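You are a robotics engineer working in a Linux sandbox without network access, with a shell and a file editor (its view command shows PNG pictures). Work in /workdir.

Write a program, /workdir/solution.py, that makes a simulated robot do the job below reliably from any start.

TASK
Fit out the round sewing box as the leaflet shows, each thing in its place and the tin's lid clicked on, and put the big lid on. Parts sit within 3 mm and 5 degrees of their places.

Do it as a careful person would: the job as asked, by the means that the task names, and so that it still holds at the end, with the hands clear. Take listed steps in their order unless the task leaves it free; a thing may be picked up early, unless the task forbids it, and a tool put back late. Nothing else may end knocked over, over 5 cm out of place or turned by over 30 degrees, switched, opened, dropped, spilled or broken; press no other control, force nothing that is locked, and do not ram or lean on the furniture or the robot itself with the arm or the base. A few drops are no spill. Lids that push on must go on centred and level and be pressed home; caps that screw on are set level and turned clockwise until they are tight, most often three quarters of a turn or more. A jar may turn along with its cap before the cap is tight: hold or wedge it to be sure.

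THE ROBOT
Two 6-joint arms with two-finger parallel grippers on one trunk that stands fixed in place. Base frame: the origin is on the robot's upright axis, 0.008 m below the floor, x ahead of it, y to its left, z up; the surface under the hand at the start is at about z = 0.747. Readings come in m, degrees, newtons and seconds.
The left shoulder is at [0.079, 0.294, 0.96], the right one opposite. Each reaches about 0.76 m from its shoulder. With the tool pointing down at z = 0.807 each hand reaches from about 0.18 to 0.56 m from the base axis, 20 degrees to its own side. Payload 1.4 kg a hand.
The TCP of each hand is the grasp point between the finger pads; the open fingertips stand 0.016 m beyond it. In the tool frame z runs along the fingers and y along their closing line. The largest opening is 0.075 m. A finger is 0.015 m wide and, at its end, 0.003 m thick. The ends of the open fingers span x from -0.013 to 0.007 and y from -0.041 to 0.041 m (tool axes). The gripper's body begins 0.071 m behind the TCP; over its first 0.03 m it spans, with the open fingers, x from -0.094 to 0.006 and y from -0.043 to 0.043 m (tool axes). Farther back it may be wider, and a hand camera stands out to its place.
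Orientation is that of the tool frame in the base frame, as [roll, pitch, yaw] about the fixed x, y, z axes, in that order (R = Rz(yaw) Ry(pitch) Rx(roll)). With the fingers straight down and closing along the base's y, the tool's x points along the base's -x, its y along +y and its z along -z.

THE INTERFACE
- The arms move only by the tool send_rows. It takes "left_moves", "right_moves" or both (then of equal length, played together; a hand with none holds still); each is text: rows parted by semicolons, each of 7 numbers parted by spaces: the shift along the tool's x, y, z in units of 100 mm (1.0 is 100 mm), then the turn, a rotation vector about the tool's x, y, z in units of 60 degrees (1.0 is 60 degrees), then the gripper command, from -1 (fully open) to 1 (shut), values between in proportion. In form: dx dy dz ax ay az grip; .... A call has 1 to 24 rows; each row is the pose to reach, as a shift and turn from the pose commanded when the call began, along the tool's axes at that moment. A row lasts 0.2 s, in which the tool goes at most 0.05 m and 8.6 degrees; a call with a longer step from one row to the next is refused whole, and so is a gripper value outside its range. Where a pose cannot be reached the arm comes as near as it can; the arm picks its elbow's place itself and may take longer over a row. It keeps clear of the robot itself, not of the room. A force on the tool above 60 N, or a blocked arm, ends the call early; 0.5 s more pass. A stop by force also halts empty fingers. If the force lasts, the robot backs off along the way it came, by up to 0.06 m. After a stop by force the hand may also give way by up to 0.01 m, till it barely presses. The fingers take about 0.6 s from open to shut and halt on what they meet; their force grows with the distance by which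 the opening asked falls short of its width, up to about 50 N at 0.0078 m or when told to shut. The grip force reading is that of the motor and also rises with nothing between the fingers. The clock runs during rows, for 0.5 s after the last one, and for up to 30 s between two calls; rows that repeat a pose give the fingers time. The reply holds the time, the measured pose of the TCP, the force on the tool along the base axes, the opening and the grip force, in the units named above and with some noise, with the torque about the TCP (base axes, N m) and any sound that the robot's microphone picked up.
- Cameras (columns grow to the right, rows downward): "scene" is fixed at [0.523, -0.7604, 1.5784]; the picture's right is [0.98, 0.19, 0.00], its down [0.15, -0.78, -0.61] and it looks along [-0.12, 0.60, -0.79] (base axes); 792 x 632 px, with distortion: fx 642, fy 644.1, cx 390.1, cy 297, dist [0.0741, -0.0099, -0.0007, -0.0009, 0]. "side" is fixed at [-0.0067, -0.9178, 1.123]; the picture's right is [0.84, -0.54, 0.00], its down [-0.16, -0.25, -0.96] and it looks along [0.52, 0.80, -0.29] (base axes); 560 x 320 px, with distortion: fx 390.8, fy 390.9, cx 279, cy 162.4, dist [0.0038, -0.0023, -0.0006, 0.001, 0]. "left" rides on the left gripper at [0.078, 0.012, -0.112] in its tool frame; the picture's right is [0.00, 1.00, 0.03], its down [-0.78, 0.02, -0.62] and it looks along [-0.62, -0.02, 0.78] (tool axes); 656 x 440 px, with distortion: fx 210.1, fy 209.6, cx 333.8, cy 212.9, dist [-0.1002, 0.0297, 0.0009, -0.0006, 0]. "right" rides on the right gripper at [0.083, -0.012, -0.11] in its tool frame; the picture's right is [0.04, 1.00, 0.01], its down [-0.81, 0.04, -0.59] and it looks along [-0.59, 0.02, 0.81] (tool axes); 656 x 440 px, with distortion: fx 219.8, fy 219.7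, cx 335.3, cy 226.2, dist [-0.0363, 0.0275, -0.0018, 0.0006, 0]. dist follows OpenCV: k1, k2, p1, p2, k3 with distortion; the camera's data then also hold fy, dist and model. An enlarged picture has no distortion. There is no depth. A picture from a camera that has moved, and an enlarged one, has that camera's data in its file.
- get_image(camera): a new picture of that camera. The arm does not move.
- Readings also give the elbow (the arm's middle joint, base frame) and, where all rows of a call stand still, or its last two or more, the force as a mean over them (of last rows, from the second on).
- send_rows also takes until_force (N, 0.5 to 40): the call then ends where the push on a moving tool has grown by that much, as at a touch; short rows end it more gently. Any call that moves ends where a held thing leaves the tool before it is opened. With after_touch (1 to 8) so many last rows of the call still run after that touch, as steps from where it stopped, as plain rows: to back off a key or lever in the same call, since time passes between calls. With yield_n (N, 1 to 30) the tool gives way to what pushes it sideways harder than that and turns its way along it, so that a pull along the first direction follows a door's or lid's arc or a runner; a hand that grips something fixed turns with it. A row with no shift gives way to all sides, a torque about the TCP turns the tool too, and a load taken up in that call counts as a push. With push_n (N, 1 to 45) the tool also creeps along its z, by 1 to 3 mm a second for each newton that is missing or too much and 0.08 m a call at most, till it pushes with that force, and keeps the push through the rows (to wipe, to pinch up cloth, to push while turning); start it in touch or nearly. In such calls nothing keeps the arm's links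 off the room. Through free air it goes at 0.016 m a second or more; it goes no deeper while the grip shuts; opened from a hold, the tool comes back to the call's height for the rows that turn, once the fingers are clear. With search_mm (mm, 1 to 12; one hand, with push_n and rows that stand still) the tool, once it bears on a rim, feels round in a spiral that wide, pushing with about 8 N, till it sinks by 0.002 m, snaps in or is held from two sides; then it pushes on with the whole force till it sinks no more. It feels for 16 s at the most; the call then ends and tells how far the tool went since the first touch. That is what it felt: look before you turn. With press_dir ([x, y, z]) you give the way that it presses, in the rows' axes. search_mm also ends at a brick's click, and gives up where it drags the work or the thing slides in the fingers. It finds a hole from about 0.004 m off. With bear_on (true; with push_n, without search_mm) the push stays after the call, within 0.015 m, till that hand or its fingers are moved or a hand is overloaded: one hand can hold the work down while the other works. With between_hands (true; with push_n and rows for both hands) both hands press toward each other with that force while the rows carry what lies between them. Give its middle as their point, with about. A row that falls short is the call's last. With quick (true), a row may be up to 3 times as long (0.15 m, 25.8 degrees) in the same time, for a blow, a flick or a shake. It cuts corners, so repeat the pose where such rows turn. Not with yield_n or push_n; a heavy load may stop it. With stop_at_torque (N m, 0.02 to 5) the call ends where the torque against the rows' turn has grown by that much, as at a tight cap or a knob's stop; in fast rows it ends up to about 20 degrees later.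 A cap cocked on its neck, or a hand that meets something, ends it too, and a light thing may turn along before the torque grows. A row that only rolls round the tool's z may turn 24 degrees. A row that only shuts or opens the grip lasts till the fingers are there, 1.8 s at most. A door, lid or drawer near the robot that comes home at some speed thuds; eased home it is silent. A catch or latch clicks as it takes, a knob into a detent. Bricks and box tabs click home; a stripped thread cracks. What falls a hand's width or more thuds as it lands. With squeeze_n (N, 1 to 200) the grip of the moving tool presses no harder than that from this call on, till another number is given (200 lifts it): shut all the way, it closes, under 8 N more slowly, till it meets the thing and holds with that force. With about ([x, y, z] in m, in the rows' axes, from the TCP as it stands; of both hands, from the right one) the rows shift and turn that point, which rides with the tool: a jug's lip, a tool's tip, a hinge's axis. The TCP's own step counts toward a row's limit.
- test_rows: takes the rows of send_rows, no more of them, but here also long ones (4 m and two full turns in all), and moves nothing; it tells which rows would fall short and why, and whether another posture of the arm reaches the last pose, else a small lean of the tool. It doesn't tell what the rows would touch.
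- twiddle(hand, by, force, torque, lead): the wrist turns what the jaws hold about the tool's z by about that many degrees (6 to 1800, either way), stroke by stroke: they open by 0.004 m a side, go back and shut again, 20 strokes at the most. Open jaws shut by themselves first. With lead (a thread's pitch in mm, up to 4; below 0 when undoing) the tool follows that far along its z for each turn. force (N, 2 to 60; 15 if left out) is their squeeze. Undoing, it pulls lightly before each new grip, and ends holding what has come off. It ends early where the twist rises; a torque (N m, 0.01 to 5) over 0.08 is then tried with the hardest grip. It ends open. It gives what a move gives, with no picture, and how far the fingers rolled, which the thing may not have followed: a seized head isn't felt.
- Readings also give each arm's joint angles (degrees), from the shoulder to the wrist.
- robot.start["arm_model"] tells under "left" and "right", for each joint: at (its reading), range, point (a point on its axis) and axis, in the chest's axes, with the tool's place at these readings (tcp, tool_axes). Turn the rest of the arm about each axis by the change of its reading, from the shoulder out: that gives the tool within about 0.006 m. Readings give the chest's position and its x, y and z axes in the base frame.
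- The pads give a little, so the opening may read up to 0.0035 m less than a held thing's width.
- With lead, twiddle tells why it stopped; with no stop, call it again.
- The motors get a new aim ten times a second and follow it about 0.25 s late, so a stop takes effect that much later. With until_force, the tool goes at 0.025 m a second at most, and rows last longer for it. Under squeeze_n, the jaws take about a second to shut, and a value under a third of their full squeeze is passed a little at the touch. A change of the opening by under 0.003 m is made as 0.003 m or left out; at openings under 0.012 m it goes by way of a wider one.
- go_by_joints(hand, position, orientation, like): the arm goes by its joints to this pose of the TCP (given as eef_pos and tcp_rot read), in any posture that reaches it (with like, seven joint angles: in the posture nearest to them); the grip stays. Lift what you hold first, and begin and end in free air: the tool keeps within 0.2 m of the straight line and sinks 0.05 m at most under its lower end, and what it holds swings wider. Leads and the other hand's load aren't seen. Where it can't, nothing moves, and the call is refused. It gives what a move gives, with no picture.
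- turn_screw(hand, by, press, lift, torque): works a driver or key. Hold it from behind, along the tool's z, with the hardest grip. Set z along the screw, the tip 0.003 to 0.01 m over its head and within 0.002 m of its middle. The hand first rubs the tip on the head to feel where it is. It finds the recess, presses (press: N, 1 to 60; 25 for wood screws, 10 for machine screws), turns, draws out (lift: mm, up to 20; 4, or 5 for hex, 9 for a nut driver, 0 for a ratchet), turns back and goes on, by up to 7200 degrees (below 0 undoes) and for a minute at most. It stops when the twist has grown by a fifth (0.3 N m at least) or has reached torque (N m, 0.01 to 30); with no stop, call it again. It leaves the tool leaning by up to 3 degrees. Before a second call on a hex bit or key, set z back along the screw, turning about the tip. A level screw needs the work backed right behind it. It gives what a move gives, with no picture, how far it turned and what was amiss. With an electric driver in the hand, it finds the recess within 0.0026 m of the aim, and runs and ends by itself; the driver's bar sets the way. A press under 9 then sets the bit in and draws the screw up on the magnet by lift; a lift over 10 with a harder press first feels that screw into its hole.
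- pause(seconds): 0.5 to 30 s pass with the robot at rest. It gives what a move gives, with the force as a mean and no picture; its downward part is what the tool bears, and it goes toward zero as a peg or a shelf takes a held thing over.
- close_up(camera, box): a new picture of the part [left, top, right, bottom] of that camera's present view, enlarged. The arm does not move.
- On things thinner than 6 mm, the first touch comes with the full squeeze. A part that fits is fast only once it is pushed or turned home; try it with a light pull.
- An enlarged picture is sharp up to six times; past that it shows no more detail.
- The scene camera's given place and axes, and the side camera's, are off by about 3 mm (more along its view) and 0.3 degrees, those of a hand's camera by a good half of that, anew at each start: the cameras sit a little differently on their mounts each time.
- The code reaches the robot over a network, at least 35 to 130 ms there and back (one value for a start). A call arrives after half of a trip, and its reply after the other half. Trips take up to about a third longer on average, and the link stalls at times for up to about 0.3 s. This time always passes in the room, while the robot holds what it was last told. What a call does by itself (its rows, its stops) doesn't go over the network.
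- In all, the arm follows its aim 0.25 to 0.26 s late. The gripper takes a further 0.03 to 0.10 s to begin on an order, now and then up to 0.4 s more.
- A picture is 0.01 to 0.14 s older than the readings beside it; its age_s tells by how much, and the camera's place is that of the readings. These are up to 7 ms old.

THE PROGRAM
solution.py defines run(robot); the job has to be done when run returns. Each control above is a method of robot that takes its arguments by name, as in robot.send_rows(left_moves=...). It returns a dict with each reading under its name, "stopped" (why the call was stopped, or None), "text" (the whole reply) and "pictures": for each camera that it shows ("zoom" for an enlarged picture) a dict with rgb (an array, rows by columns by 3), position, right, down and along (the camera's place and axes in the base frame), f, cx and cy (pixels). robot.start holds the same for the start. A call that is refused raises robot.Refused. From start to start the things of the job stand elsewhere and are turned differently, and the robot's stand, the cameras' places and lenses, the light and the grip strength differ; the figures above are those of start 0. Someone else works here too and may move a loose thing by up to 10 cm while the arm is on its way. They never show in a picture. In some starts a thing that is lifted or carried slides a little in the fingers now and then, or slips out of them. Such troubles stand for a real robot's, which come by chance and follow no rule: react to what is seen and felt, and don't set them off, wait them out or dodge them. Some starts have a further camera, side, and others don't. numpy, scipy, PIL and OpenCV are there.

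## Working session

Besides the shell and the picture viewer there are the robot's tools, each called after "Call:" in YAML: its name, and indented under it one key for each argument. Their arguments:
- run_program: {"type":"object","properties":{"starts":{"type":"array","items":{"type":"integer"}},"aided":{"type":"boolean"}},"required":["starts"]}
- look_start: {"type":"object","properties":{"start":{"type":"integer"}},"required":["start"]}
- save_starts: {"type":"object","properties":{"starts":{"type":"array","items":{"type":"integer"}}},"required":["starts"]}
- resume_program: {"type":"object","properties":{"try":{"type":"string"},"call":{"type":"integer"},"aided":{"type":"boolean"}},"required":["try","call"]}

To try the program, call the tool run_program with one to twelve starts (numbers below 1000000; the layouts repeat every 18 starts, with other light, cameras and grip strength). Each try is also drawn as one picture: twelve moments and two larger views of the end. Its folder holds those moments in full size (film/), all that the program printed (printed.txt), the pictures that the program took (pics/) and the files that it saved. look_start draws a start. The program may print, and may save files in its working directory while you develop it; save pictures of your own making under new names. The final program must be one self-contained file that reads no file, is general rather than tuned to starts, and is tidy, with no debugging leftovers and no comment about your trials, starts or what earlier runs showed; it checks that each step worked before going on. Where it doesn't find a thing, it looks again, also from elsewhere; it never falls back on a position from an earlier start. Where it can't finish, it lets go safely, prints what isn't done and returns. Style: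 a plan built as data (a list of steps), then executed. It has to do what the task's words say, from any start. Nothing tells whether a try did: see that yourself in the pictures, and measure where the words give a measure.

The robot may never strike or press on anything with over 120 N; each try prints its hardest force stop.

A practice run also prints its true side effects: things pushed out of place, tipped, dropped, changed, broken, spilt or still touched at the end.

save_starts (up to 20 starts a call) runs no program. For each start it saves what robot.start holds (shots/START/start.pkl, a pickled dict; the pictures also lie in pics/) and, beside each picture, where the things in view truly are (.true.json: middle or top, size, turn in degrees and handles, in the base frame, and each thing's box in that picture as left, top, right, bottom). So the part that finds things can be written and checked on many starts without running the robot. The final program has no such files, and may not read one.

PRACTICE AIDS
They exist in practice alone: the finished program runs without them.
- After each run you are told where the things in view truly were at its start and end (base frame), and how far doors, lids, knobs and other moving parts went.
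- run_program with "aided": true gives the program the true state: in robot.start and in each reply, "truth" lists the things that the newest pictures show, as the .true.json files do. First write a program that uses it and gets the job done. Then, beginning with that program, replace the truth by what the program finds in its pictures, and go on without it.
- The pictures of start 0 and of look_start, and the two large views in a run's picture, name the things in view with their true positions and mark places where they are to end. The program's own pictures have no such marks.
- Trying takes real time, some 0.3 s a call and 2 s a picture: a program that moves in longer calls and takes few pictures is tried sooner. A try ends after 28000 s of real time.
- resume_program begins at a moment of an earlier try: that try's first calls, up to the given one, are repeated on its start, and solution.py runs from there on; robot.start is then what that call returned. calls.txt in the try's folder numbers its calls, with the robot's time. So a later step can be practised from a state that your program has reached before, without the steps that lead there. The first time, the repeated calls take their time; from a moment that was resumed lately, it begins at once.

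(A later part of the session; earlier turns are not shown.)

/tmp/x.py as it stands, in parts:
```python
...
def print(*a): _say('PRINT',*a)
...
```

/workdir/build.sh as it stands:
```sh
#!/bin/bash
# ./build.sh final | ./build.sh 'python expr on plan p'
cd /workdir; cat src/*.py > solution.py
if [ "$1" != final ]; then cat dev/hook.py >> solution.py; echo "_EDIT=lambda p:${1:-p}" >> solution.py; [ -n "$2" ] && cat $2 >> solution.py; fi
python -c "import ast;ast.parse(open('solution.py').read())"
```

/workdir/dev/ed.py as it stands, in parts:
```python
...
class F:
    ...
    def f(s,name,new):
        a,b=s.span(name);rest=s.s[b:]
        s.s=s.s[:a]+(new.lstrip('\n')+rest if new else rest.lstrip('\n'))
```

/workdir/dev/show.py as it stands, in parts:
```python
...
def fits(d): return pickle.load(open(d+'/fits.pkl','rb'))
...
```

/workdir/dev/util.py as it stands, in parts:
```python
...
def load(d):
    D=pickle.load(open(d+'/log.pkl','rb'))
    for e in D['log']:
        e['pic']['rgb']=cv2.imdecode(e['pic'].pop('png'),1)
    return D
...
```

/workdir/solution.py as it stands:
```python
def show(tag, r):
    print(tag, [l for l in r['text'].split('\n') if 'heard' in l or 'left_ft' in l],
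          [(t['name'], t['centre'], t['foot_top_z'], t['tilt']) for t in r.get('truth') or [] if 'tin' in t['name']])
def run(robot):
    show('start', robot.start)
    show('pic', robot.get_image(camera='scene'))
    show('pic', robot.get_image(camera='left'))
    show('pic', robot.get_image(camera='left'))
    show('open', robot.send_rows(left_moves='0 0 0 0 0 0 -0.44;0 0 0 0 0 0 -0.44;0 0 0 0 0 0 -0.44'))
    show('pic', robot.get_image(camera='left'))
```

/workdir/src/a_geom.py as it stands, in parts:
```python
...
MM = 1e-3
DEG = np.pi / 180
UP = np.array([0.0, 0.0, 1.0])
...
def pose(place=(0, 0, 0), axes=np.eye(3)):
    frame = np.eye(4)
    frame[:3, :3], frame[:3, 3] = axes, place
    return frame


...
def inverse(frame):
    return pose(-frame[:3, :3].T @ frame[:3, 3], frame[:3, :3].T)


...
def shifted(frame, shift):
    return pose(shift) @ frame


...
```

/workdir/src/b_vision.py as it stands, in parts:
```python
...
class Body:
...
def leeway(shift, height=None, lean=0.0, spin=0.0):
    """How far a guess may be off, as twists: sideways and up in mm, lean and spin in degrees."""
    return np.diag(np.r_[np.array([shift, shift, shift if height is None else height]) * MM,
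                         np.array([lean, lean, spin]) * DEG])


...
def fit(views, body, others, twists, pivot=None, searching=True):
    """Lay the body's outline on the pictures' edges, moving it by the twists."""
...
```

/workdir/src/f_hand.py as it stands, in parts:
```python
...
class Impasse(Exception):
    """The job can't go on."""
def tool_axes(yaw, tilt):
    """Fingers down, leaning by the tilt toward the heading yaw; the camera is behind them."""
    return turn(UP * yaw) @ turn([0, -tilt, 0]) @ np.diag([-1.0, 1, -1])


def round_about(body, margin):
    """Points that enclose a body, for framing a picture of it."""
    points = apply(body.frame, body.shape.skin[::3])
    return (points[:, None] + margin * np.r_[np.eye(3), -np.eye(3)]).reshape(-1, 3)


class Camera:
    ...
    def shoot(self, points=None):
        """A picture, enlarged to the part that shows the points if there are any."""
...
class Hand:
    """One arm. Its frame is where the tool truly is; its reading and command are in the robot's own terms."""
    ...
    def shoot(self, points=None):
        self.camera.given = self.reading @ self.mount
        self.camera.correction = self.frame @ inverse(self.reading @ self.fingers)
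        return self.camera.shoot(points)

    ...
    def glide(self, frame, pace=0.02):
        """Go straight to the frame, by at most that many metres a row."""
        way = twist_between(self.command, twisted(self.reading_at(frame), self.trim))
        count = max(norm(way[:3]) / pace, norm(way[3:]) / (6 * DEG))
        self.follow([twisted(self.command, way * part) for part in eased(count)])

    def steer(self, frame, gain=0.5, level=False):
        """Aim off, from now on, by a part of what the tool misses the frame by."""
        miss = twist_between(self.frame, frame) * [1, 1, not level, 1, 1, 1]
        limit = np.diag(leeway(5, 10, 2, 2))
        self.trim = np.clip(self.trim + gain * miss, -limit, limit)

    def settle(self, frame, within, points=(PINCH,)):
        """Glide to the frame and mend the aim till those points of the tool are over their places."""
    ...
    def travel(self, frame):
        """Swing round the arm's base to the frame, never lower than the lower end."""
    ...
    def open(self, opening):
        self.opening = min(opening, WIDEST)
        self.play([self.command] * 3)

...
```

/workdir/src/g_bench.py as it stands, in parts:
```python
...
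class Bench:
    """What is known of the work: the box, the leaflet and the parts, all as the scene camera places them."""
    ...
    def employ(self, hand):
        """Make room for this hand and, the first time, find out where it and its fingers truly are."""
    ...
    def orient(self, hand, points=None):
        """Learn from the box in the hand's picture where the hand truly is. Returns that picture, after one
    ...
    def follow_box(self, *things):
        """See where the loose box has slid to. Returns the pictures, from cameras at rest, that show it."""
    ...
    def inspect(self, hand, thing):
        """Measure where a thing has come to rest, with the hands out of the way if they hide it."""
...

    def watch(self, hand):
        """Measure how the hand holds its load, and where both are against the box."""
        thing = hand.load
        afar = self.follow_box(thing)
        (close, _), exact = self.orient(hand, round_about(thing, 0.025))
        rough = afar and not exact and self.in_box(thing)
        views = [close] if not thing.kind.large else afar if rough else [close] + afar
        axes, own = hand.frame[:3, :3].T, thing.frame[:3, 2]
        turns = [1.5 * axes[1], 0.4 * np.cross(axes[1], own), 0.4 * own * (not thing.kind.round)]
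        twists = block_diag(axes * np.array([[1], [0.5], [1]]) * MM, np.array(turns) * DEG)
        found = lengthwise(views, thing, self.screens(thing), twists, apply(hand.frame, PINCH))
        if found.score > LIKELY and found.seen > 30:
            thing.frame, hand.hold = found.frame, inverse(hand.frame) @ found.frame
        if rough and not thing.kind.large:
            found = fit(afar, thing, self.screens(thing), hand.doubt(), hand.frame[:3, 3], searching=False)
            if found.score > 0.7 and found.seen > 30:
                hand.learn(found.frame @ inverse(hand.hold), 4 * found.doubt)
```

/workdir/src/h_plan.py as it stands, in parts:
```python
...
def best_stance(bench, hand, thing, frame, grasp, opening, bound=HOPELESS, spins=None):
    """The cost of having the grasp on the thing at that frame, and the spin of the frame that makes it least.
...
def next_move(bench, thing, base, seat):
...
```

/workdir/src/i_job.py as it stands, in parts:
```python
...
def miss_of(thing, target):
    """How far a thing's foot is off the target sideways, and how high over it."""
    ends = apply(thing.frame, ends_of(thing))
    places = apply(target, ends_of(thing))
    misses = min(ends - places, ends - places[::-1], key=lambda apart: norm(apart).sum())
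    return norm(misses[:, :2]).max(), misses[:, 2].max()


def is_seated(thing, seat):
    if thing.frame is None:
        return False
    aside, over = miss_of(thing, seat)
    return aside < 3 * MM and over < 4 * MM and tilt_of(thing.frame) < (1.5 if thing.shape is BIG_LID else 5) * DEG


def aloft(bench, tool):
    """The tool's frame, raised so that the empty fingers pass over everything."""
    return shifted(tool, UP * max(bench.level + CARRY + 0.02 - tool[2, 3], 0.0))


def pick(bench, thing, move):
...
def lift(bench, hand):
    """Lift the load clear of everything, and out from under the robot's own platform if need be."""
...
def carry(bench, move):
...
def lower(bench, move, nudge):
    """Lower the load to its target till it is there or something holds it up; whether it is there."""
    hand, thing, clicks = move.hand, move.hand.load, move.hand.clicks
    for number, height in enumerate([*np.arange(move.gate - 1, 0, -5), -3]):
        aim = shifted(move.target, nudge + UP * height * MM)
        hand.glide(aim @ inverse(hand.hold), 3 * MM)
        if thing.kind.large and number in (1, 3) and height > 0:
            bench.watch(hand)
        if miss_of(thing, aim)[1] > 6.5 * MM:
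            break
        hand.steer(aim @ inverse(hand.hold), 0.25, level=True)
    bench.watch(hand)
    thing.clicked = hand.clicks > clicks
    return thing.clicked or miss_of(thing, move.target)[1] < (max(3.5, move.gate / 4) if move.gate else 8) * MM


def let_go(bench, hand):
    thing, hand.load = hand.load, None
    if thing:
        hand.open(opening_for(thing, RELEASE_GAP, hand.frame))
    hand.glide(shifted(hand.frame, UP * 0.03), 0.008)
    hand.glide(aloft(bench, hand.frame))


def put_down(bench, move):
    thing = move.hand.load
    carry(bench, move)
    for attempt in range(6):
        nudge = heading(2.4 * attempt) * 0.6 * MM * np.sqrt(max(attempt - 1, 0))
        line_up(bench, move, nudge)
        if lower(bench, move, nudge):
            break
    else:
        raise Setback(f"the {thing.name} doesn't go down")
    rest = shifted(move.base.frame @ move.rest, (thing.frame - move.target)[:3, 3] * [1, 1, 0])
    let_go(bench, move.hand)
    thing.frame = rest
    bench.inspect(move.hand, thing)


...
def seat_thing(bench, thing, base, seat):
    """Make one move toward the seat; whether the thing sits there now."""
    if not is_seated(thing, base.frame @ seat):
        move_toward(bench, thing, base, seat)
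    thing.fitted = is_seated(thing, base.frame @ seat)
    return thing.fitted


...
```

Call:
resume_program:
  try: "023_start1001"
  call: 579
  aided: true

```text
start 1001: the program ran to its end; ended at 577 s after 5 calls; force stops 0; side effects: the hand isn't clear of sb over; picture: runs/025_start1001/film.png
truly, at the start (base frame, m): cream divider middle [0.38, 0.366, 0.775], turned 21.0 degrees; teal divider middle [0.376, 0.317, 0.775], turned -175.0 degrees; red cotton reel middle [0.411, 0.12, 0.775], turned -5.0 degrees; orange cotton reel middle [0.435, 0.2, 0.775], turned -40.0 degrees; yellow cotton reel middle [0.394, 0.272, 0.775], turned -88.0 degrees; purple cotton reel middle [0.357, 0.253, 0.775], turned 133.0 degrees; blue cotton reel middle [0.252, 0.088, 0.775], turned -78.0 degrees; green cotton reel middle [0.304, 0.275, 0.775], turned 100.0 degrees; thimble middle [0.287, 0.182, 0.768], turned -177.0 degrees; thimble middle [0.369, 0.132, 0.768], turned 92.0 degrees; pincushion middle [0.455, 0.248, 0.775], turned -87.0 degrees; button tin middle [0.493, 0.194, 0.771], turned -90.0 degrees; sewing box lid middle [0.362, -0.34, 0.777], turned 145.0 degrees; button tin lid middle [0.509, 0.105, 0.763], turned 88.0 degrees; round sewing box middle [0.381, -0.029, 0.783], turned -85.0 degrees; sewing project board middle [0.406, -0.027, 0.757], turned -85.0 degrees
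truly, at the end (base frame, m): cream divider middle [0.382, -0.029, 0.781], turned -85.0 degrees; teal divider middle [0.382, -0.029, 0.781], turned -175.0 degrees; red cotton reel middle [0.397, 0.04, 0.781], turned 20.0 degrees; orange cotton reel middle [0.427, 0.026, 0.781], turned -55.0 degrees; yellow cotton reel middle [0.446, -0.001, 0.781], turned -172.0 degrees; purple cotton reel middle [0.45, -0.044, 0.781], turned 58.0 degrees; blue cotton reel middle [0.435, -0.074, 0.781], turned -93.0 degrees; green cotton reel middle [0.41, -0.094, 0.781], turned 146.0 degrees; thimble middle [0.304, -0.018, 0.774], turned 128.0 degrees; thimble middle [0.357, 0.047, 0.774], turned 66.0 degrees; pincushion middle [0.34, 0.007, 0.781], turned -122.0 degrees; button tin middle [0.343, -0.074, 0.777], turned -124.0 degrees; sewing box lid middle [0.432, -0.315, 0.777], turned 146.0 degrees; button tin lid middle [0.343, -0.074, 0.79], turned 53.0 degrees; round sewing box middle [0.381, -0.029, 0.783], turned -85.0 degrees; sewing project board middle [0.406, -0.027, 0.757], turned -85.0 degrees
start ['left_ft_force: [0.3, -1.8, 8.1]'] [('button tin', [0.343, -0.074, 0.777], [0.763, 0.791], 0), ('button tin lid', [0.343, -0.074, 0.789], [0.784, 0.795], 0)]
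pic [] [('button tin', [0.343, -0.074, 0.777], [0.763, 0.791], 0), ('button tin lid', [0.343, -0.074, 0.789], [0.784, 0.795], 0)]
pic [] [('button tin', [0.343, -0.074, 0.777], [0.763, 0.791], 0), ('button tin lid', [0.343, -0.074, 0.789], [0.784, 0.795], 0)]
pic [] [('button tin', [0.343, -0.074, 0.777], [0.763, 0.791], 0), ('button tin lid', [0.343, -0.074, 0.789], [0.784, 0.795], 0)]
open ['left_ft_force: [-1.0, 0.7, 0.8]', 'heard: snap'] [('button tin', [0.343, -0.074, 0.777], [0.763, 0.791], 0), ('button tin lid', [0.343, -0.074, 0.79], [0.784, 0.795], 0)]
pic [] [('button tin', [0.343, -0.074, 0.777], [0.763, 0.791], 0), ('button tin lid', [0.343, -0.074, 0.79], [0.784, 0.795], 0)]
```

```bash
cd /workdir
for f in runs/0[012]*/trace.txt; do if grep -q "heard: snap" $f; then echo "$(dirname $f | cut -c6-) $(grep -A1 'heard: snap' $f | grep ' M ' | awk '{print $4,$5,$11,$12,$13}' | tr '\n' '|') $(grep 'inspect tin lid' $f | tail -1 | sed -E 's/.*tin lid //; s/lean.*TRUE/TRUE/')"; fi; done
```

```text
007_start0 l press_home<execute [-4 6 29]| 0.87/277 [-42.5 -43.9 27.1] TRUE[-42 -44 28] tilt 0
008_start1 r press_home<execute [4 1 38]| 0.90/274 [-42.9 -43.3 26.1] TRUE[-43 -43 26] tilt 0
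008_start10 r lower<put_down [-3 -1 9]| 0.87/245 [-43.4 -41.9 26.0] TRUE[-43 -43 26] tilt 0
008_start16 r press_home<execute [0 -0 19]| 0.88/247 [-41.7 -42.8 26.1] TRUE[-42 -43 26] tilt 0
009_start2 r press_home<execute [2 0 23]| 0.89/242 [-42.1 -42.9 26.0] TRUE[-43 -43 26] tilt 0
009_start3 r press_home<execute [2 -1 6]| 0.90/237 [-41.7 -43.1 26.0] TRUE[-42 -43 26] tilt 0
009_start4 r press_home<execute [3 1 18]| 0.89/254 [-42.1 -41.7 26.0] TRUE[-42 -41 27] tilt 0
009_start5 r lower<put_down [-3 -2 14]| 0.90/260 [-42.8 -42.0 25.9] TRUE[-43 -42 26] tilt 0
009_start7 l press_home<execute [-1 -0 4]| 0.88/194 [-41.7 -43.2 26.1] TRUE[-42 -43 26] tilt 0
012_start11 l press_home<execute [-0 0 27]| 0.84/232 [-41.4 -42.5 25.9] TRUE[-41 -43 26] tilt 0
012_start6 l press_home<execute [-5 5 21]| 0.91/245 [-41.8 -43.0 25.9] TRUE[-42 -43 26] tilt 0
014_start10 l lower<put_down [1 -4 7]| 0.84/227 [-42.7 -43.0 25.9] TRUE[-43 -44 26] tilt 0
014_start12 r lower<put_down [-1 0 7]| 0.89/218 [-42.4 -43.4 26.1] TRUE[-43 -43 26] tilt 0
015_start108 l press_home<execute [-2 3 18]| 0.89/233 [-41.6 -43.2 26.0] TRUE[-42 -44 27] tilt 0
015_start109 r press_home<execute [1 0 5]| 0.88/263 [-41.9 -42.4 26.2] TRUE[-42 -43 26] tilt 0
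015_start110 r press_home<execute [0 1 30]| 0.90/236 [-42.0 -43.6 26.1] TRUE[-41 -43 26] tilt 0
015_start111 r press_home<execute [1 0 12]| 0.90/244 [-41.9 -43.3 26.1] TRUE[-42 -44 26] tilt 0
015_start112 r press_home<execute [-0 1 11]| 0.91/230 [-42.4 -43.6 26.1] TRUE[-42 -44 27] tilt 0
015_start113 r press_home<execute [1 1 19]| 0.87/237 [-41.6 -43.2 26.0] TRUE[-42 -44 26] tilt 0
015_start115 l press_home<execute [-4 4 18]| 0.85/228 [-41.9 -43.5 26.2] TRUE[-42 -44 26] tilt 0
015_start116 r press_home<execute [2 -0 27]| 0.89/229 [-42.3 -41.9 26.2] TRUE[-42 -42 26] tilt 0
015_start117 l press_home<execute [-7 5 28]| 0.87/245 [-41.7 -43.0 26.2] TRUE[-42 -43 26] tilt 0
016_start118 r press_home<execute [3 3 20]| 0.90/229 [-42.1 -43.4 26.1] TRUE[-42 -44 26] tilt 0
016_start119 l press_home<execute [-2 2 28]| 0.86/263 [-41.2 -42.1 26.1] TRUE[-42 -41 26] tilt 0
016_start120 r lower<put_down [-3 -0 11]| 0.90/227 [-41.4 -41.5 25.9] TRUE[-42 -42 26] tilt 0
016_start121 r press_home<execute [-0 1 14]| 0.90/238 [-41.3 -42.7 26.1] TRUE[-41 -43 26] tilt 0
016_start122 r press_home<execute [4 1 38]| 0.86/175 [-42.7 -43.5 26.2] TRUE[-43 -43 26] tilt 0
016_start123 r press_home<execute [2 1 10]| 0.89/261 [-41.5 -43.0 25.9] TRUE[-41 -43 26] tilt 0
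016_start124 r press_home<execute [1 0 35]| 0.89/208 [-42.5 -43.2 26.2] TRUE[-42 -43 26] tilt 0
016_start125 l press_home<execute [0 -0 10]| 0.87/237 [-41.7 -43.2 26.0] TRUE[-42 -44 26] tilt 0
017_start114 l press_home<execute [-8 7 39]| 0.84/233 [-41.7 -43.0 26.1] TRUE[-42 -44 26] tilt 0
017_start128 l press_home<execute [-4 4 18]| 0.84/217 [-42.0 -43.7 26.0] TRUE[-42 -44 26] tilt 0
017_start136 r press_home<execute [0 1 25]| 0.86/128 [-42.6 -43.4 26.1] TRUE[-42 -44 26] tilt 0
024_start1001 l press_home<execute [2 -2 12]| 0.87/220 [-41.3 -42.6 26.0] TRUE[-41 -43 26] tilt 0
```

```bash
cd /workdir; grep -B12 -A8 "heard: snap" runs/007_start0/trace.txt | grep -v "follow_box\|BOX" | cut -c1-190; echo; for r in 014_start10 014_start12 008_start10; do grep -B3 -A6 "heard: snap" runs/$r/trace.txt | grep -v "follow_box\|BOX" | cut -c1-170; echo; done
```

```text
c1222 t1046 F733 m:watch tin lid 0.90/198 [-42.6 -43.9 27.1] lean[-0.0 -0.1] yaw-29.8 d[-0.1 0.2 -0.1] TRUE[-42 -44 28] tilt 0
c1223 t1048 M l open<let_go lag [0.8 0.7 1.7] F [-2 3 1] w54.2 g0 q3=70 tip [-42.2 -43.2 29.6] 
c1224 t1050 M l let_go<put_down lag [1.8 -0.2 -2.0] F [1 -0 -2] w54.2 g0 q3=67 tip [-41.6 -43.7 56.1] 
c1225 t1051 M l let_go<put_down lag [1.5 -0.1 -1.6] F [2 -2 -1] w54.2 g0 q3=64 tip [-41.3 -44.1 81.3] 
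c1228 t1051 F735 m:inspect tin lid 0.87/277 [-42.5 -43.9 27.1] lean[0.1 0.1] yaw-29.8 d[0.1 -0.0 0.0] TRUE[-42 -44 28] tilt 0
c1229 t1054 M l travel<press_home lag [1.3 -0.0 0.6] F [3 -3 0] w24.2 g0 q3=61 tip [-39.7 -46.4 85.1] 
c1230 t1056 M l settle<press_home lag [1.3 0.2 1.6] F [2 -2 0] w16.4 g0 q3=66 tip [-39.8 -46.2 52.8] 
c1232 t1057 M l settle<press_home lag [0.9 -0.0 1.9] F [0 0 1] w16.4 g0 q3=67 tip [-40.3 -46.4 43.2] 
c1233 t1058 M l settle<press_home lag [1.1 0.4 2.1] F [-1 -1 1] w16.4 g0 q3=67 tip [-40.4 -46.0 42.3] 
c1234 t1061 M l press_home<execute lag [0.4 0.1 -3.3] F [-0 1 16] w16.4 g0 q3=68 tip [-40.9 -46.1 37.0] {'push_n': 15, 'press_dir': [0.34220491385667345, 0.0023973217680363043, 0.93962229101
c1235 t1064 TEXT ['heard: snap'] {}
c1235 t1064 M l press_home<execute lag [-0.9 1.4 -11.6] F [-4 6 29] w16.4 g0 q3=69 tip [-41.9 -44.6 28.8] {'push_n': 30, 'press_dir': [0.342256821131275, 0.0006082379851940089, 0.93960624648
c1236 t1067 M l press_home<execute lag [-1.5 2.8 -16.5] F [-5 6 47] w16.4 g0 q3=70 tip [-42.4 -43.0 23.9] {'push_n': 45, 'press_dir': [0.3407712613450254, 0.00041881887695162205, 0.940146143
c1237 t1069 M l let_go<press_home lag [2.2 -1.8 -30.9] F [-0 0 -2] w16.4 g0 q3=67 tip [-40.5 -44.7 53.1] 
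c1237 t1069 PRINT tin's lid clicked on: the left arm stopped: it fell short
c1238 t1070 M l let_go<execute lag [-0.7 -0.4 -0.4] F [-0 -2 -2] w16.4 g0 q3=63 tip [-41.7 -45.0 83.0] 
c1239 t1072 M l travel<press_home lag [0.1 -0.5 1.5] F [-2 3 -1] w16.4 g0 q3=62 tip [-40.9 -46.9 86.1] 
c1240 t1073 M l settle<press_home lag [-0.8 0.4 2.7] F [-0 -0 2] w16.4 g0 q3=66 tip [-41.8 -45.9 54.1] 

c584 t656 F746 m:watch tin lid 0.91/109 [-42.4 -43.4 39.1] lean[0.3 -0.5] yaw-29.9 d[0.1 0.3 -0.1] TRUE[-42 -44 39] tilt 0
c585 t658 M l lower<put_down lag [0.5 0.0 0.9] F [0 -2 0] w48.5 g21 q3=61 load [-42.2 -42.9 33.1] lean[0.4 -0.6] yaw-29.8 
c586 t659 M l lower<put_down lag [1.1 -0.0 2.1] F [-1 1 1] w48.5 g22 q3=62 load [-41.8 -43.1 29.3] lean[0.3 -0.4] yaw-29.8 
c587 t660 TEXT ['heard: snap'] {}
c587 t660 M l lower<put_down lag [0.4 -0.0 3.3] F [1 -4 7] w48.5 g22 q3=63 load [-42.8 -43.1 25.5] lean[0.3 -0.4] yaw-29.9 
c590 t660 F749 m:watch tin lid 0.90/90 [-42.8 -43.0 25.8] lean[0.2 -0.3] yaw-29.9 d[-0.2 -0.0 0.2] TRUE[-43 -43 26] tilt 0
c591 t663 M l open<let_go lag [1.1 -0.1 4.2] F [1 -0 -1] w53.6 g0 q3=63 tip [-42.1 -43.2 31.5] 
c592 t665 M l let_go<put_down lag [-1.4 -0.7 -2.6] F [0 0 -2] w53.6 g0 q3=60 tip [-43.8 -43.9 58.0] 

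c842 t3243 F7327 m:watch tin lid 0.92/113 [-42.7 -43.1 38.7] lean[0.5 -0.4] yaw-0.2 d[0.2 0.1 -0.0] TRUE[-43 -43 39] tilt 1
c843 t3244 M r lower<put_down lag [1.6 2.0 -0.4] F [0 -0 2] w48.7 g24 q3=125 load [-43.3 -43.6 33.9] lean[0.6 -0.4] yaw-0.2 
c844 t3246 M r lower<put_down lag [1.9 2.1 -1.3] F [-2 0 0] w48.7 g24 q3=125 load [-42.9 -43.4 28.1] lean[0.6 -0.5] yaw0.1 
c845 t3247 TEXT ['heard: snap'] {}
c845 t3247 M r lower<put_down lag [2.3 2.3 1.0] F [-1 0 7] w48.7 g25 q3=125 load [-42.5 -43.1 25.4] lean[0.5 -0.5] yaw0.1 
c848 t3247 F7330 m:watch tin lid 0.92/95 [-42.3 -43.5 25.9] lean[0.5 -0.5] yaw0.1 d[-0.1 -0.1 -0.2] TRUE[-42 -44 26] tilt 1
c849 t3249 M r open<let_go lag [1.7 1.9 -0.7] F [-0 1 1] w53.6 g0 q3=125 tip [-46.8 -44.9 25.3] 
c850 t3251 M r let_go<put_down lag [1.5 1.8 -2.9] F [-0 0 -1] w53.6 g0 q3=123 tip [-47.3 -45.3 53.7] 

c645 t729 F536 m:watch tin lid 0.94/74 [-42.8 -41.9 38.6] lean[0.5 -0.5] yaw0.4 d[0.3 0.1 -0.0] TRUE[-43 -43 38] tilt 0
c646 t731 M r lower<put_down lag [-0.6 -0.7 0.7] F [-1 0 1] w48.5 g22 q3=140 load [-43.1 -41.8 33.5] lean[0.4 -0.5] yaw0.4 
c647 t732 M r lower<put_down lag [-0.9 -0.8 0.9] F [-1 0 1] w48.5 g23 q3=141 load [-43.3 -42.0 28.8] lean[0.4 -0.6] yaw0.4 
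c648 t733 TEXT ['heard: snap'] {}
c648 t733 M r lower<put_down lag [-0.3 -0.9 2.6] F [-3 -1 9] w48.5 g23 q3=141 load [-42.4 -42.1 25.5] lean[0.2 -0.5] yaw0.3 
c651 t733 F539 m:watch tin lid 0.90/61 [-42.5 -41.8 25.9] lean[0.6 -0.2] yaw0.3 d[-0.3 -0.2 0.0] TRUE[-42 -42 26] tilt 0
c652 t736 M r open<let_go lag [-0.3 -1.2 1.4] F [0 -0 1] w54.6 g0 q3=141 tip [-42.3 -42.3 28.5] 
c653 t738 M r let_go<put_down lag [0.1 -0.9 0.3] F [0 1 -2] w54.6 g0 q3=139 tip [-41.9 -42.4 58.2] 
```

```bash
cd /workdir; for f in runs/0[012]*/trace.txt; do if ! grep -q "heard: snap" $f && grep -q "press_home" $f; then echo "$(dirname $f | cut -c6-) $(grep -c 'press_home<' $f) $(grep 'inspect tin lid' $f | tail -1 | sed -E 's/.*tin lid //; s/lean.*TRUE/TRUE/')"; fi; done; sed -n '/^def fit/,/^def scan/p' src/b_vision.py | head -150
```

```text
018_start4 8 
def fit(views, body, others, twists, pivot=None, searching=True):
    """Lay the body's outline on the pictures' edges, moving it by the twists."""
    pivot = body.frame[:3, 3] if pivot is None else pivot
    twists = twists[norm(twists) > 0]
    amounts = search(views[0], body, others, twists, pivot) if searching else np.zeros(len(twists))
    for blur in (2.0, 1.2, 0.8):
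        placed = Body(body.shape, twisted(body.frame, amounts @ twists, pivot))
        parts = []
        for view in views:
            rows = placed.outline(view.eye, others)
            rows = rows[view.holds(view.project(rows[:, :3]), 4)]
            pixels, normals, sided = view.trace(rows)
            across = (pixel_rates(view, rows[:, :3], pivot, twists) * normals).sum(-1).T
            sides = np.angle((pixels - view.project(placed.middle)) @ [1, 1j]) // (45 * DEG)
            parts.append((across, *edge_peaks(view, pixels, normals, sided), sides))
        across, offsets, strengths, sides = (np.concatenate(column) for column in zip(*parts))
        if len(sides) < 8:
            return Fit(body.frame, 0.0, 0, twists.T @ twists)
        step = np.zeros_like(amounts)
        for _ in range(8):
            pull = strengths * np.exp(-0.5 * ((offsets - (across @ step)[:, None]) / blur) ** 2)
            total = pull.sum(1)
            trust = total / (total + 0.25)
            stiffness = across.T * trust @ across + np.eye(len(twists))
            step = np.linalg.solve(stiffness, across.T * trust @ ((pull * offsets).sum(1) / (total + 1e-9)) - amounts)
        amounts = amounts + step
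    found = (strengths * np.exp(-0.5 * ((offsets - (across @ step)[:, None]) / 1.2) ** 2)).max(1)
    crowding = np.maximum((sides[:, None] == sides).sum(1), 5)
    return Fit(twisted(body.frame, amounts @ twists, pivot), found.mean(), len(sides),
               twists.T @ np.linalg.inv(stiffness) @ twists, np.average(found, weights=1 / crowding))


def refit(views, body, others, twists, pivot=None):
    """Fit the body close to where it is thought to be, and farther off only if that fits clearly better."""
    best = fit(views, body, others, twists, pivot, searching=False)
    for wider, first in itertools.product((1.5, 5), range(len(views))):
        if 0 < best.score < (0.82 if wider < 2 else 0.72):
            found = fit(views[first:] + views[:first], body, others, wider * twists, pivot)
            if found.score > best.score + 0.02 * wider and found.seen > 0.6 * best.seen:
                best = found
    return best


# ---------------------------------------------------------------- looking for things

CHROMA = np.array([[1, 0], [-0.5, 0.866], [-0.5, -0.866]], np.float32)


def colour_cast(view):
    """The tint that the camera and the light give to the room's greys."""
    tones = view.tones[::4, ::4].reshape(-1, 3)
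    lit = tones.mean(1) >= np.percentile(tones.mean(1), 25)
    tints, cast = tones[lit] @ CHROMA, np.zeros(2)
    for _ in range(5):
        away = norm(tints - cast)
        cast = np.median(tints[away <= np.median(away)], 0)
    return cast


@dataclass
class Colour:
    hues: tuple
    saturations: tuple

    def likeness(self, tints):
        hue, saturation = np.degrees(np.arctan2(tints[..., 1], tints[..., 0])), norm(tints)
        aside = np.maximum(np.abs(wrap(hue - np.mean(self.hues), 360)) - np.ptp(self.hues) / 2, 0)
        nearest = saturation.clip(*self.saturations)
        return np.exp(-0.5 * ((aside * DEG * nearest) ** 2 + (saturation - nearest) ** 2) / 0.08 ** 2)


def tints_of(view, body, others):
    pixels = view.project(body.outline(view.eye, others, body.shape.patches)[:, :3])
    pixels = pixels[view.holds(pixels)]
    return view.read(view.tones, pixels) @ CHROMA - view.cast if len(pixels) else np.empty((0, 2))


def scan(view, shape, colour, rests, allowed, count, step=3):
```

```bash
cd /workdir; ./py - <<'E'
from ed import F
with F('i') as e:
    e.r('''    thing.clicked = hand.clicks > clicks
    return thing.clicked or miss_of(thing, move.target)[1] < (max(3.5, move.gate / 4) if move.gate else 8) * MM
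''','''    return hand.clicks > clicks or miss_of(thing, move.target)[1] < (max(3.5, move.gate / 4) if move.gate else 8) * MM
''')
    e.r('''    thing = move.hand.load
    carry(bench, move)
''','''    thing, clicks = move.hand.load, move.hand.clicks
    carry(bench, move)
''')
    e.r('''    thing.frame = rest
''','''    thing.frame = rest
    thing.clicked |= move.hand.clicks > clicks
''')
    e.f('press_home','''def press_on(bench, thing):
    """Press on the middle of a lid with the fingertips, harder and harder till it clicks."""
    options = []
    for hand, tilt in itertools.product(bench.hands, TILTS):
        grasp = pose(UP * thing.shape.height, tool_axes(0, tilt * DEG)) @ pose([-3 * MM, 0, -16.5 * MM])
        cost, spin = best_stance(bench, hand, thing, thing.frame, grasp, 0.016)
        if spin is not None:
            options.append((cost + (tilt / 30) ** 2 + 0.5 * bool(hand.post), hand, thing.frame @ spin @ grasp))
    if not options:
        raise Impasse(f"neither hand can press on the {thing.name}")
    _, hand, tool = min(options, key=lambda option: option[0])
    bench.employ(hand)
    hand.opening = 0.016
    hand.travel(aloft(bench, tool))
    hand.settle(shifted(tool, UP * 0.012), 2 * MM)
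    bench.orient(hand)
    clicks, depth = hand.clicks, 0.0
    hand.settle(shifted(tool, UP * 2 * MM), 1 * MM)
    while hand.clicks == clicks and hand.force[2] < 50 and depth < 0.085:
        depth += (5 if hand.force[2] < 38 else 2.5) * MM
        hand.glide(shifted(tool, -UP * depth), 3 * MM)
        hand.steer(tool, 0.4, level=True)
    let_go(bench, hand)
    thing.clicked = hand.clicks > clicks
    bench.inspect(hand, thing)


def try_lid(bench, thing, base, seat):
    """Lift a lid that gave no click, see whether it is fast all the same, and set it down anew."""
    move = next_move(bench, thing, base, seat)
    pick(bench, thing, move)
    lift(bench, move.hand)
    thing.clicked = bench.comes_along(move.hand, base, seat)
    put_down(bench, move)


def press_home(bench, thing, base, seat):
    """Make one attempt to click a lid on; whether it is on."""
    if seat_thing(bench, thing, base, seat) and not thing.clicked:
        press_on(bench, thing)
        if is_seated(thing, base.frame @ seat) and not thing.clicked:
            try_lid(bench, thing, base, seat)
    return thing.clicked and is_seated(thing, base.frame @ seat)
''')
with F('g') as e:
    e.r('''    def watch(self, hand):
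''','''    def comes_along(self, hand, base, seat):
        """Whether the base hangs fast on the lifted load, and doesn't stand where it stood."""
        lifted = Body(base.shape, hand.load.frame @ inverse(seat))
        views, screens = [*self.follow_box(lifted), hand.shoot(round_about(lifted, 0.04))], self.screens(base)
        hanging, standing = (fit(views, body, screens, leeway(1.5, 1.5), body.middle) for body in (lifted, base))
        return hanging.score > max(standing.score, LIKELY)

    def watch(self, hand):
''')
E
cat > dev/deaf.py <<'E'

# first press is feeble (no click); no click is ever heard
_ti=Hand.take_in
def _t(self,reply):
    _ti(self,reply);self.clicks=0
    if _ST.get('feeble'): self.force=[0,0,99]
Hand.take_in=_t
_po=press_on
def press_on(b,t):
    _ST['n']=_ST.get('n',0)+1;_ST['feeble']=_ST['n']==1
    try: _po(b,t)
    finally: _ST['feeble']=False
_ca=Bench.comes_along
def _c(self,*a):
    r=_ca(self,*a);print('comes along',r);return r
Bench.comes_along=_c
E
./build.sh 'p[:2]+p[11:14]' dev/deaf.py; grep -n "def leeway" -A4 src/a_geom.py src/b_vision.py
```

```text
src/b_vision.py:238:def leeway(shift, height=None, lean=0.0, spin=0.0):
src/b_vision.py-239-    """How far a guess may be off, as twists: sideways and up in mm, lean and spin in degrees."""
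src/b_vision.py-240-    return np.diag(np.r_[np.array([shift, shift, shift if height is None else height]) * MM,
src/b_vision.py-241-                         np.array([lean, lean, spin]) * DEG])
src/b_vision.py-242-
```

Call:
run_program:
  starts: [1001,1003,1006,114,122]
  aided: true

```text
start 1001: the program ran to its end; ended at 357 s after 368 calls; force stops 0; side effects: none; picture: runs/026_start1001/film.png
truly, at the start (base frame, m): cream divider middle [0.38, 0.366, 0.775], turned 21.0 degrees; teal divider middle [0.376, 0.317, 0.775], turned -175.0 degrees; red cotton reel middle [0.411, 0.12, 0.775], turned -5.0 degrees; orange cotton reel middle [0.435, 0.2, 0.775], turned -40.0 degrees; yellow cotton reel middle [0.394, 0.272, 0.775], turned -88.0 degrees; purple cotton reel middle [0.357, 0.253, 0.775], turned 133.0 degrees; blue cotton reel middle [0.252, 0.088, 0.775], turned -78.0 degrees; green cotton reel middle [0.304, 0.275, 0.775], turned 100.0 degrees; thimble middle [0.287, 0.182, 0.768], turned -177.0 degrees; thimble middle [0.369, 0.132, 0.768], turned 92.0 degrees; pincushion middle [0.455, 0.248, 0.775], turned -87.0 degrees; button tin middle [0.493, 0.194, 0.771], turned -90.0 degrees; sewing box lid middle [0.362, -0.34, 0.777], turned 145.0 degrees; button tin lid middle [0.509, 0.105, 0.763], turned 88.0 degrees; round sewing box middle [0.381, -0.029, 0.783], turned -85.0 degrees; sewing project board middle [0.406, -0.027, 0.757], turned -85.0 degrees
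truly, at the end (base frame, m): cream divider middle [0.382, -0.03, 0.781], turned -85.0 degrees; teal divider middle [0.382, -0.03, 0.781], turned -175.0 degrees; red cotton reel middle [0.411, 0.12, 0.775], turned -5.0 degrees; orange cotton reel middle [0.435, 0.2, 0.775], turned -40.0 degrees; yellow cotton reel middle [0.394, 0.272, 0.775], turned -88.0 degrees; purple cotton reel middle [0.357, 0.253, 0.775], turned 133.0 degrees; blue cotton reel middle [0.252, 0.088, 0.775], turned -78.0 degrees; green cotton reel middle [0.304, 0.275, 0.775], turned 100.0 degrees; thimble middle [0.287, 0.182, 0.768], turned -177.0 degrees; thimble middle [0.369, 0.132, 0.768], turned 92.0 degrees; pincushion middle [0.455, 0.248, 0.775], turned -87.0 degrees; button tin middle [0.343, -0.075, 0.777], turned -135.0 degrees; sewing box lid middle [0.362, -0.34, 0.777], turned 145.0 degrees; button tin lid middle [0.343, -0.075, 0.789], turned 33.0 degrees
comes along False
comes along True
The box is fitted out and closed.
calls 368 pics 183 sim 357 real 651 cpu 51

start 1003: the program ran to its end; ended at 373 s after 405 calls; force stops 0; side effects: none; picture: runs/026_start1003/film.png
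truly, at the start (base frame, m): cream divider middle [0.535, 0.383, 0.775], turned -174.0 degrees; teal divider middle [0.54, 0.339, 0.775], turned -174.0 degrees; red cotton reel middle [0.525, 0.208, 0.775], turned 144.0 degrees; orange cotton reel middle [0.432, 0.246, 0.775], turned 38.0 degrees; yellow cotton reel middle [0.557, 0.26, 0.775], turned 31.0 degrees; green cotton reel middle [0.494, 0.284, 0.775], turned -3.0 degrees; blue cotton reel middle [0.423, 0.133, 0.775], turned 37.0 degrees; purple cotton reel middle [0.474, 0.116, 0.775], turned 132.0 degrees; thimble middle [0.424, 0.209, 0.768], turned 156.0 degrees; thimble middle [0.548, 0.161, 0.768], turned 20.0 degrees; pincushion middle [0.603, 0.256, 0.775], turned -21.0 degrees; button tin middle [0.592, 0.196, 0.771], turned 24.0 degrees; sewing box lid middle [0.637, -0.291, 0.777], turned 7.0 degrees; button tin lid middle [0.669, 0.098, 0.762], turned 177.0 degrees; round sewing box middle [0.554, -0.007, 0.783], turned -84.0 degrees; sewing project board middle [0.578, -0.004, 0.757], turned -84.0 degrees
truly, at the end (base frame, m): cream divider middle [0.555, -0.006, 0.781], turned 97.0 degrees; teal divider middle [0.555, -0.007, 0.781], turned -173.0 degrees; red cotton reel middle [0.525, 0.208, 0.775], turned 144.0 degrees; orange cotton reel middle [0.432, 0.246, 0.775], turned 38.0 degrees; yellow cotton reel middle [0.557, 0.26, 0.775], turned 31.0 degrees; green cotton reel middle [0.494, 0.284, 0.775], turned -3.0 degrees; blue cotton reel middle [0.423, 0.133, 0.775], turned 37.0 degrees; purple cotton reel middle [0.474, 0.116, 0.775], turned 132.0 degrees; thimble middle [0.424, 0.209, 0.768], turned 156.0 degrees; thimble middle [0.549, 0.161, 0.768], turned 20.0 degrees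; pincushion middle [0.603, 0.256, 0.775], turned -21.0 degrees; button tin middle [0.518, -0.053, 0.777], turned -19.0 degrees; sewing box lid middle [0.637, -0.291, 0.777], turned 7.0 degrees; button tin lid middle [0.518, -0.053, 0.789], turned 154.0 degrees
comes along False
comes along True
The box is fitted out and closed.
calls 405 pics 206 sim 372 real 622 cpu 54

start 1006: the program ran to its end; ended at 356 s after 365 calls; force stops 0; side effects: none; picture: runs/026_start1006/film.png
truly, at the start (base frame, m): cream divider middle [0.43, 0.194, 0.773], turned 177.0 degrees; teal divider middle [0.458, 0.255, 0.773], turned 174.0 degrees; red cotton reel middle [0.336, 0.135, 0.773], turned 124.0 degrees; orange cotton reel middle [0.448, 0.019, 0.773], turned -143.0 degrees; yellow cotton reel middle [0.439, 0.069, 0.773], turned -137.0 degrees; green cotton reel middle [0.316, 0.059, 0.773], turned 36.0 degrees; blue cotton reel middle [0.497, 0.148, 0.773], turned -11.0 degrees; purple cotton reel middle [0.432, 0.143, 0.773], turned 121.0 degrees; thimble middle [0.398, 0.063, 0.766], turned -20.0 degrees; thimble middle [0.369, 0.053, 0.766], turned 131.0 degrees; pincushion middle [0.55, 0.144, 0.773], turned -127.0 degrees; button tin middle [0.562, 0.072, 0.769], turned -72.0 degrees; sewing box lid middle [0.305, -0.382, 0.775], turned -138.0 degrees; button tin lid middle [0.558, -0.047, 0.761], turned -45.0 degrees; round sewing box middle [0.389, -0.129, 0.781], turned -96.0 degrees; sewing project board middle [0.414, -0.132, 0.755], turned -96.0 degrees
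truly, at the end (base frame, m): cream divider middle [0.388, -0.13, 0.779], turned 83.0 degrees; teal divider middle [0.389, -0.13, 0.779], turned 173.0 degrees; red cotton reel middle [0.336, 0.135, 0.773], turned 124.0 degrees; orange cotton reel middle [0.448, 0.019, 0.773], turned -143.0 degrees; yellow cotton reel middle [0.439, 0.069, 0.773], turned -137.0 degrees; green cotton reel middle [0.316, 0.059, 0.773], turned 36.0 degrees; blue cotton reel middle [0.497, 0.148, 0.773], turned -11.0 degrees; purple cotton reel middle [0.432, 0.143, 0.773], turned 121.0 degrees; thimble middle [0.398, 0.063, 0.766], turned -20.0 degrees; thimble middle [0.369, 0.053, 0.766], turned 131.0 degrees; pincushion middle [0.55, 0.144, 0.773], turned -127.0 degrees; button tin middle [0.342, -0.167, 0.775], turned -128.0 degrees; sewing box lid middle [0.305, -0.382, 0.775], turned -138.0 degrees; button tin lid middle [0.342, -0.167, 0.787], turned -80.0 degrees
comes along False
comes along True
The box is fitted out and closed.
calls 365 pics 184 sim 356 real 638 cpu 51

start 114: the program ran to its end; ended at 370 s after 390 calls; force stops 0; side effects: none; picture: runs/026_start114/film.png
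truly, at the start (base frame, m): cream divider middle [0.495, 0.333, 0.775], turned 2.0 degrees; teal divider middle [0.491, 0.394, 0.775], turned 1.0 degrees; red cotton reel middle [0.388, 0.293, 0.775], turned -147.0 degrees; orange cotton reel middle [0.404, 0.181, 0.775], turned -61.0 degrees; yellow cotton reel middle [0.526, 0.304, 0.775], turned -43.0 degrees; purple cotton reel middle [0.423, 0.265, 0.775], turned 170.0 degrees; blue cotton reel middle [0.445, 0.228, 0.775], turned -139.0 degrees; green cotton reel middle [0.494, 0.186, 0.775], turned -98.0 degrees; thimble middle [0.366, 0.194, 0.768], turned -91.0 degrees; thimble middle [0.544, 0.145, 0.768], turned -23.0 degrees; pincushion middle [0.591, 0.283, 0.775], turned -122.0 degrees; button tin middle [0.583, 0.213, 0.771], turned -170.0 degrees; sewing box lid middle [0.55, -0.28, 0.777], turned -174.0 degrees; button tin lid middle [0.633, 0.117, 0.762], turned -164.0 degrees; round sewing box middle [0.481, -0.012, 0.783], turned -88.0 degrees; sewing project board middle [0.506, -0.012, 0.757], turned -88.0 degrees
truly, at the end (base frame, m): cream divider middle [0.48, -0.013, 0.781], turned -87.0 degrees; teal divider middle [0.48, -0.013, 0.781], turned 3.0 degrees; red cotton reel middle [0.388, 0.293, 0.775], turned -147.0 degrees; orange cotton reel middle [0.404, 0.181, 0.775], turned -61.0 degrees; yellow cotton reel middle [0.526, 0.304, 0.775], turned -43.0 degrees; purple cotton reel middle [0.423, 0.265, 0.775], turned 170.0 degrees; blue cotton reel middle [0.445, 0.228, 0.775], turned -139.0 degrees; green cotton reel middle [0.494, 0.186, 0.775], turned -98.0 degrees; thimble middle [0.366, 0.194, 0.768], turned -91.0 degrees; thimble middle [0.544, 0.145, 0.768], turned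 -23.0 degrees; pincushion middle [0.591, 0.283, 0.775], turned -122.0 degrees; button tin middle [0.44, -0.057, 0.777], turned 143.0 degrees; sewing box lid middle [0.55, -0.28, 0.777], turned -174.0 degrees; button tin lid middle [0.44, -0.057, 0.788], turned 149.0 degrees
comes along False
comes along True
The box is fitted out and closed.
calls 390 pics 204 sim 370 real 644 cpu 55

start 122: the program ran to its end; ended at 353 s after 370 calls; force stops 0; side effects: none; picture: runs/026_start122/film.png
truly, at the start (base frame, m): cream divider middle [0.472, 0.256, 0.762], turned -2.0 degrees; teal divider middle [0.473, 0.301, 0.762], turned -2.0 degrees; red cotton reel middle [0.462, 0.2, 0.762], turned 78.0 degrees; orange cotton reel middle [0.518, 0.057, 0.762], turned -28.0 degrees; yellow cotton reel middle [0.576, -0.064, 0.762], turned -88.0 degrees; green cotton reel middle [0.404, 0.095, 0.762], turned 139.0 degrees; blue cotton reel middle [0.354, 0.208, 0.762], turned -120.0 degrees; purple cotton reel middle [0.39, 0.232, 0.762], turned -75.0 degrees; thimble middle [0.45, 0.059, 0.755], turned 137.0 degrees; thimble middle [0.517, 0.103, 0.755], turned 17.0 degrees; pincushion middle [0.551, 0.179, 0.762], turned -10.0 degrees; button tin middle [0.56, 0.117, 0.758], turned 43.0 degrees; sewing box lid middle [0.43, -0.38, 0.764], turned -94.0 degrees; button tin lid middle [0.573, 0.01, 0.749], turned -18.0 degrees; round sewing box middle [0.436, -0.088, 0.77], turned -92.0 degrees; sewing project board middle [0.461, -0.089, 0.744], turned -92.0 degrees
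truly, at the end (base frame, m): cream divider middle [0.437, -0.088, 0.768], turned -92.0 degrees; teal divider middle [0.437, -0.088, 0.768], turned -2.0 degrees; red cotton reel middle [0.462, 0.2, 0.762], turned 78.0 degrees; orange cotton reel middle [0.518, 0.057, 0.762], turned -28.0 degrees; yellow cotton reel middle [0.576, -0.064, 0.762], turned -88.0 degrees; green cotton reel middle [0.404, 0.095, 0.762], turned 139.0 degrees; blue cotton reel middle [0.354, 0.208, 0.762], turned -120.0 degrees; purple cotton reel middle [0.39, 0.232, 0.762], turned -75.0 degrees; thimble middle [0.45, 0.059, 0.755], turned 137.0 degrees; thimble middle [0.517, 0.103, 0.755], turned 17.0 degrees; pincushion middle [0.551, 0.179, 0.762], turned -10.0 degrees; button tin middle [0.393, -0.129, 0.764], turned 13.0 degrees; sewing box lid middle [0.43, -0.38, 0.764], turned -94.0 degrees; button tin lid middle [0.393, -0.129, 0.775], turned -18.0 degrees
comes along False
comes along True
The box is fitted out and closed.
calls 370 pics 192 sim 353 real 622 cpu 52
```

```bash
cd /workdir; grep -h "comes_along\|genexpr" runs/026_*/trace.txt | cut -c1-60 | head; ./py - <<'E'
import pickle,glob
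for d in sorted(glob.glob('/workdir/runs/026_*')):
    F=pickle.load(open(d+'/fits.pkl','rb'))
    print(d[-9:],[(f['name'],round(float(f['score']),2)) for f in F if f['who']=='find_' and f['shape']=='TIN'])
E
./build.sh final; cp solution.py dev/final_v2.py; awk 'length>120' solution.py; python -m pyflakes solution.py 2>/dev/null; rm -rf runs/02[3-6]*/pics; df -h /workdir | tail -1
```

```text
start1001 []
start1003 []
start1006 []
_start114 []
_start122 []
/dev/vda        252G  4.6G   77G   6% /
```

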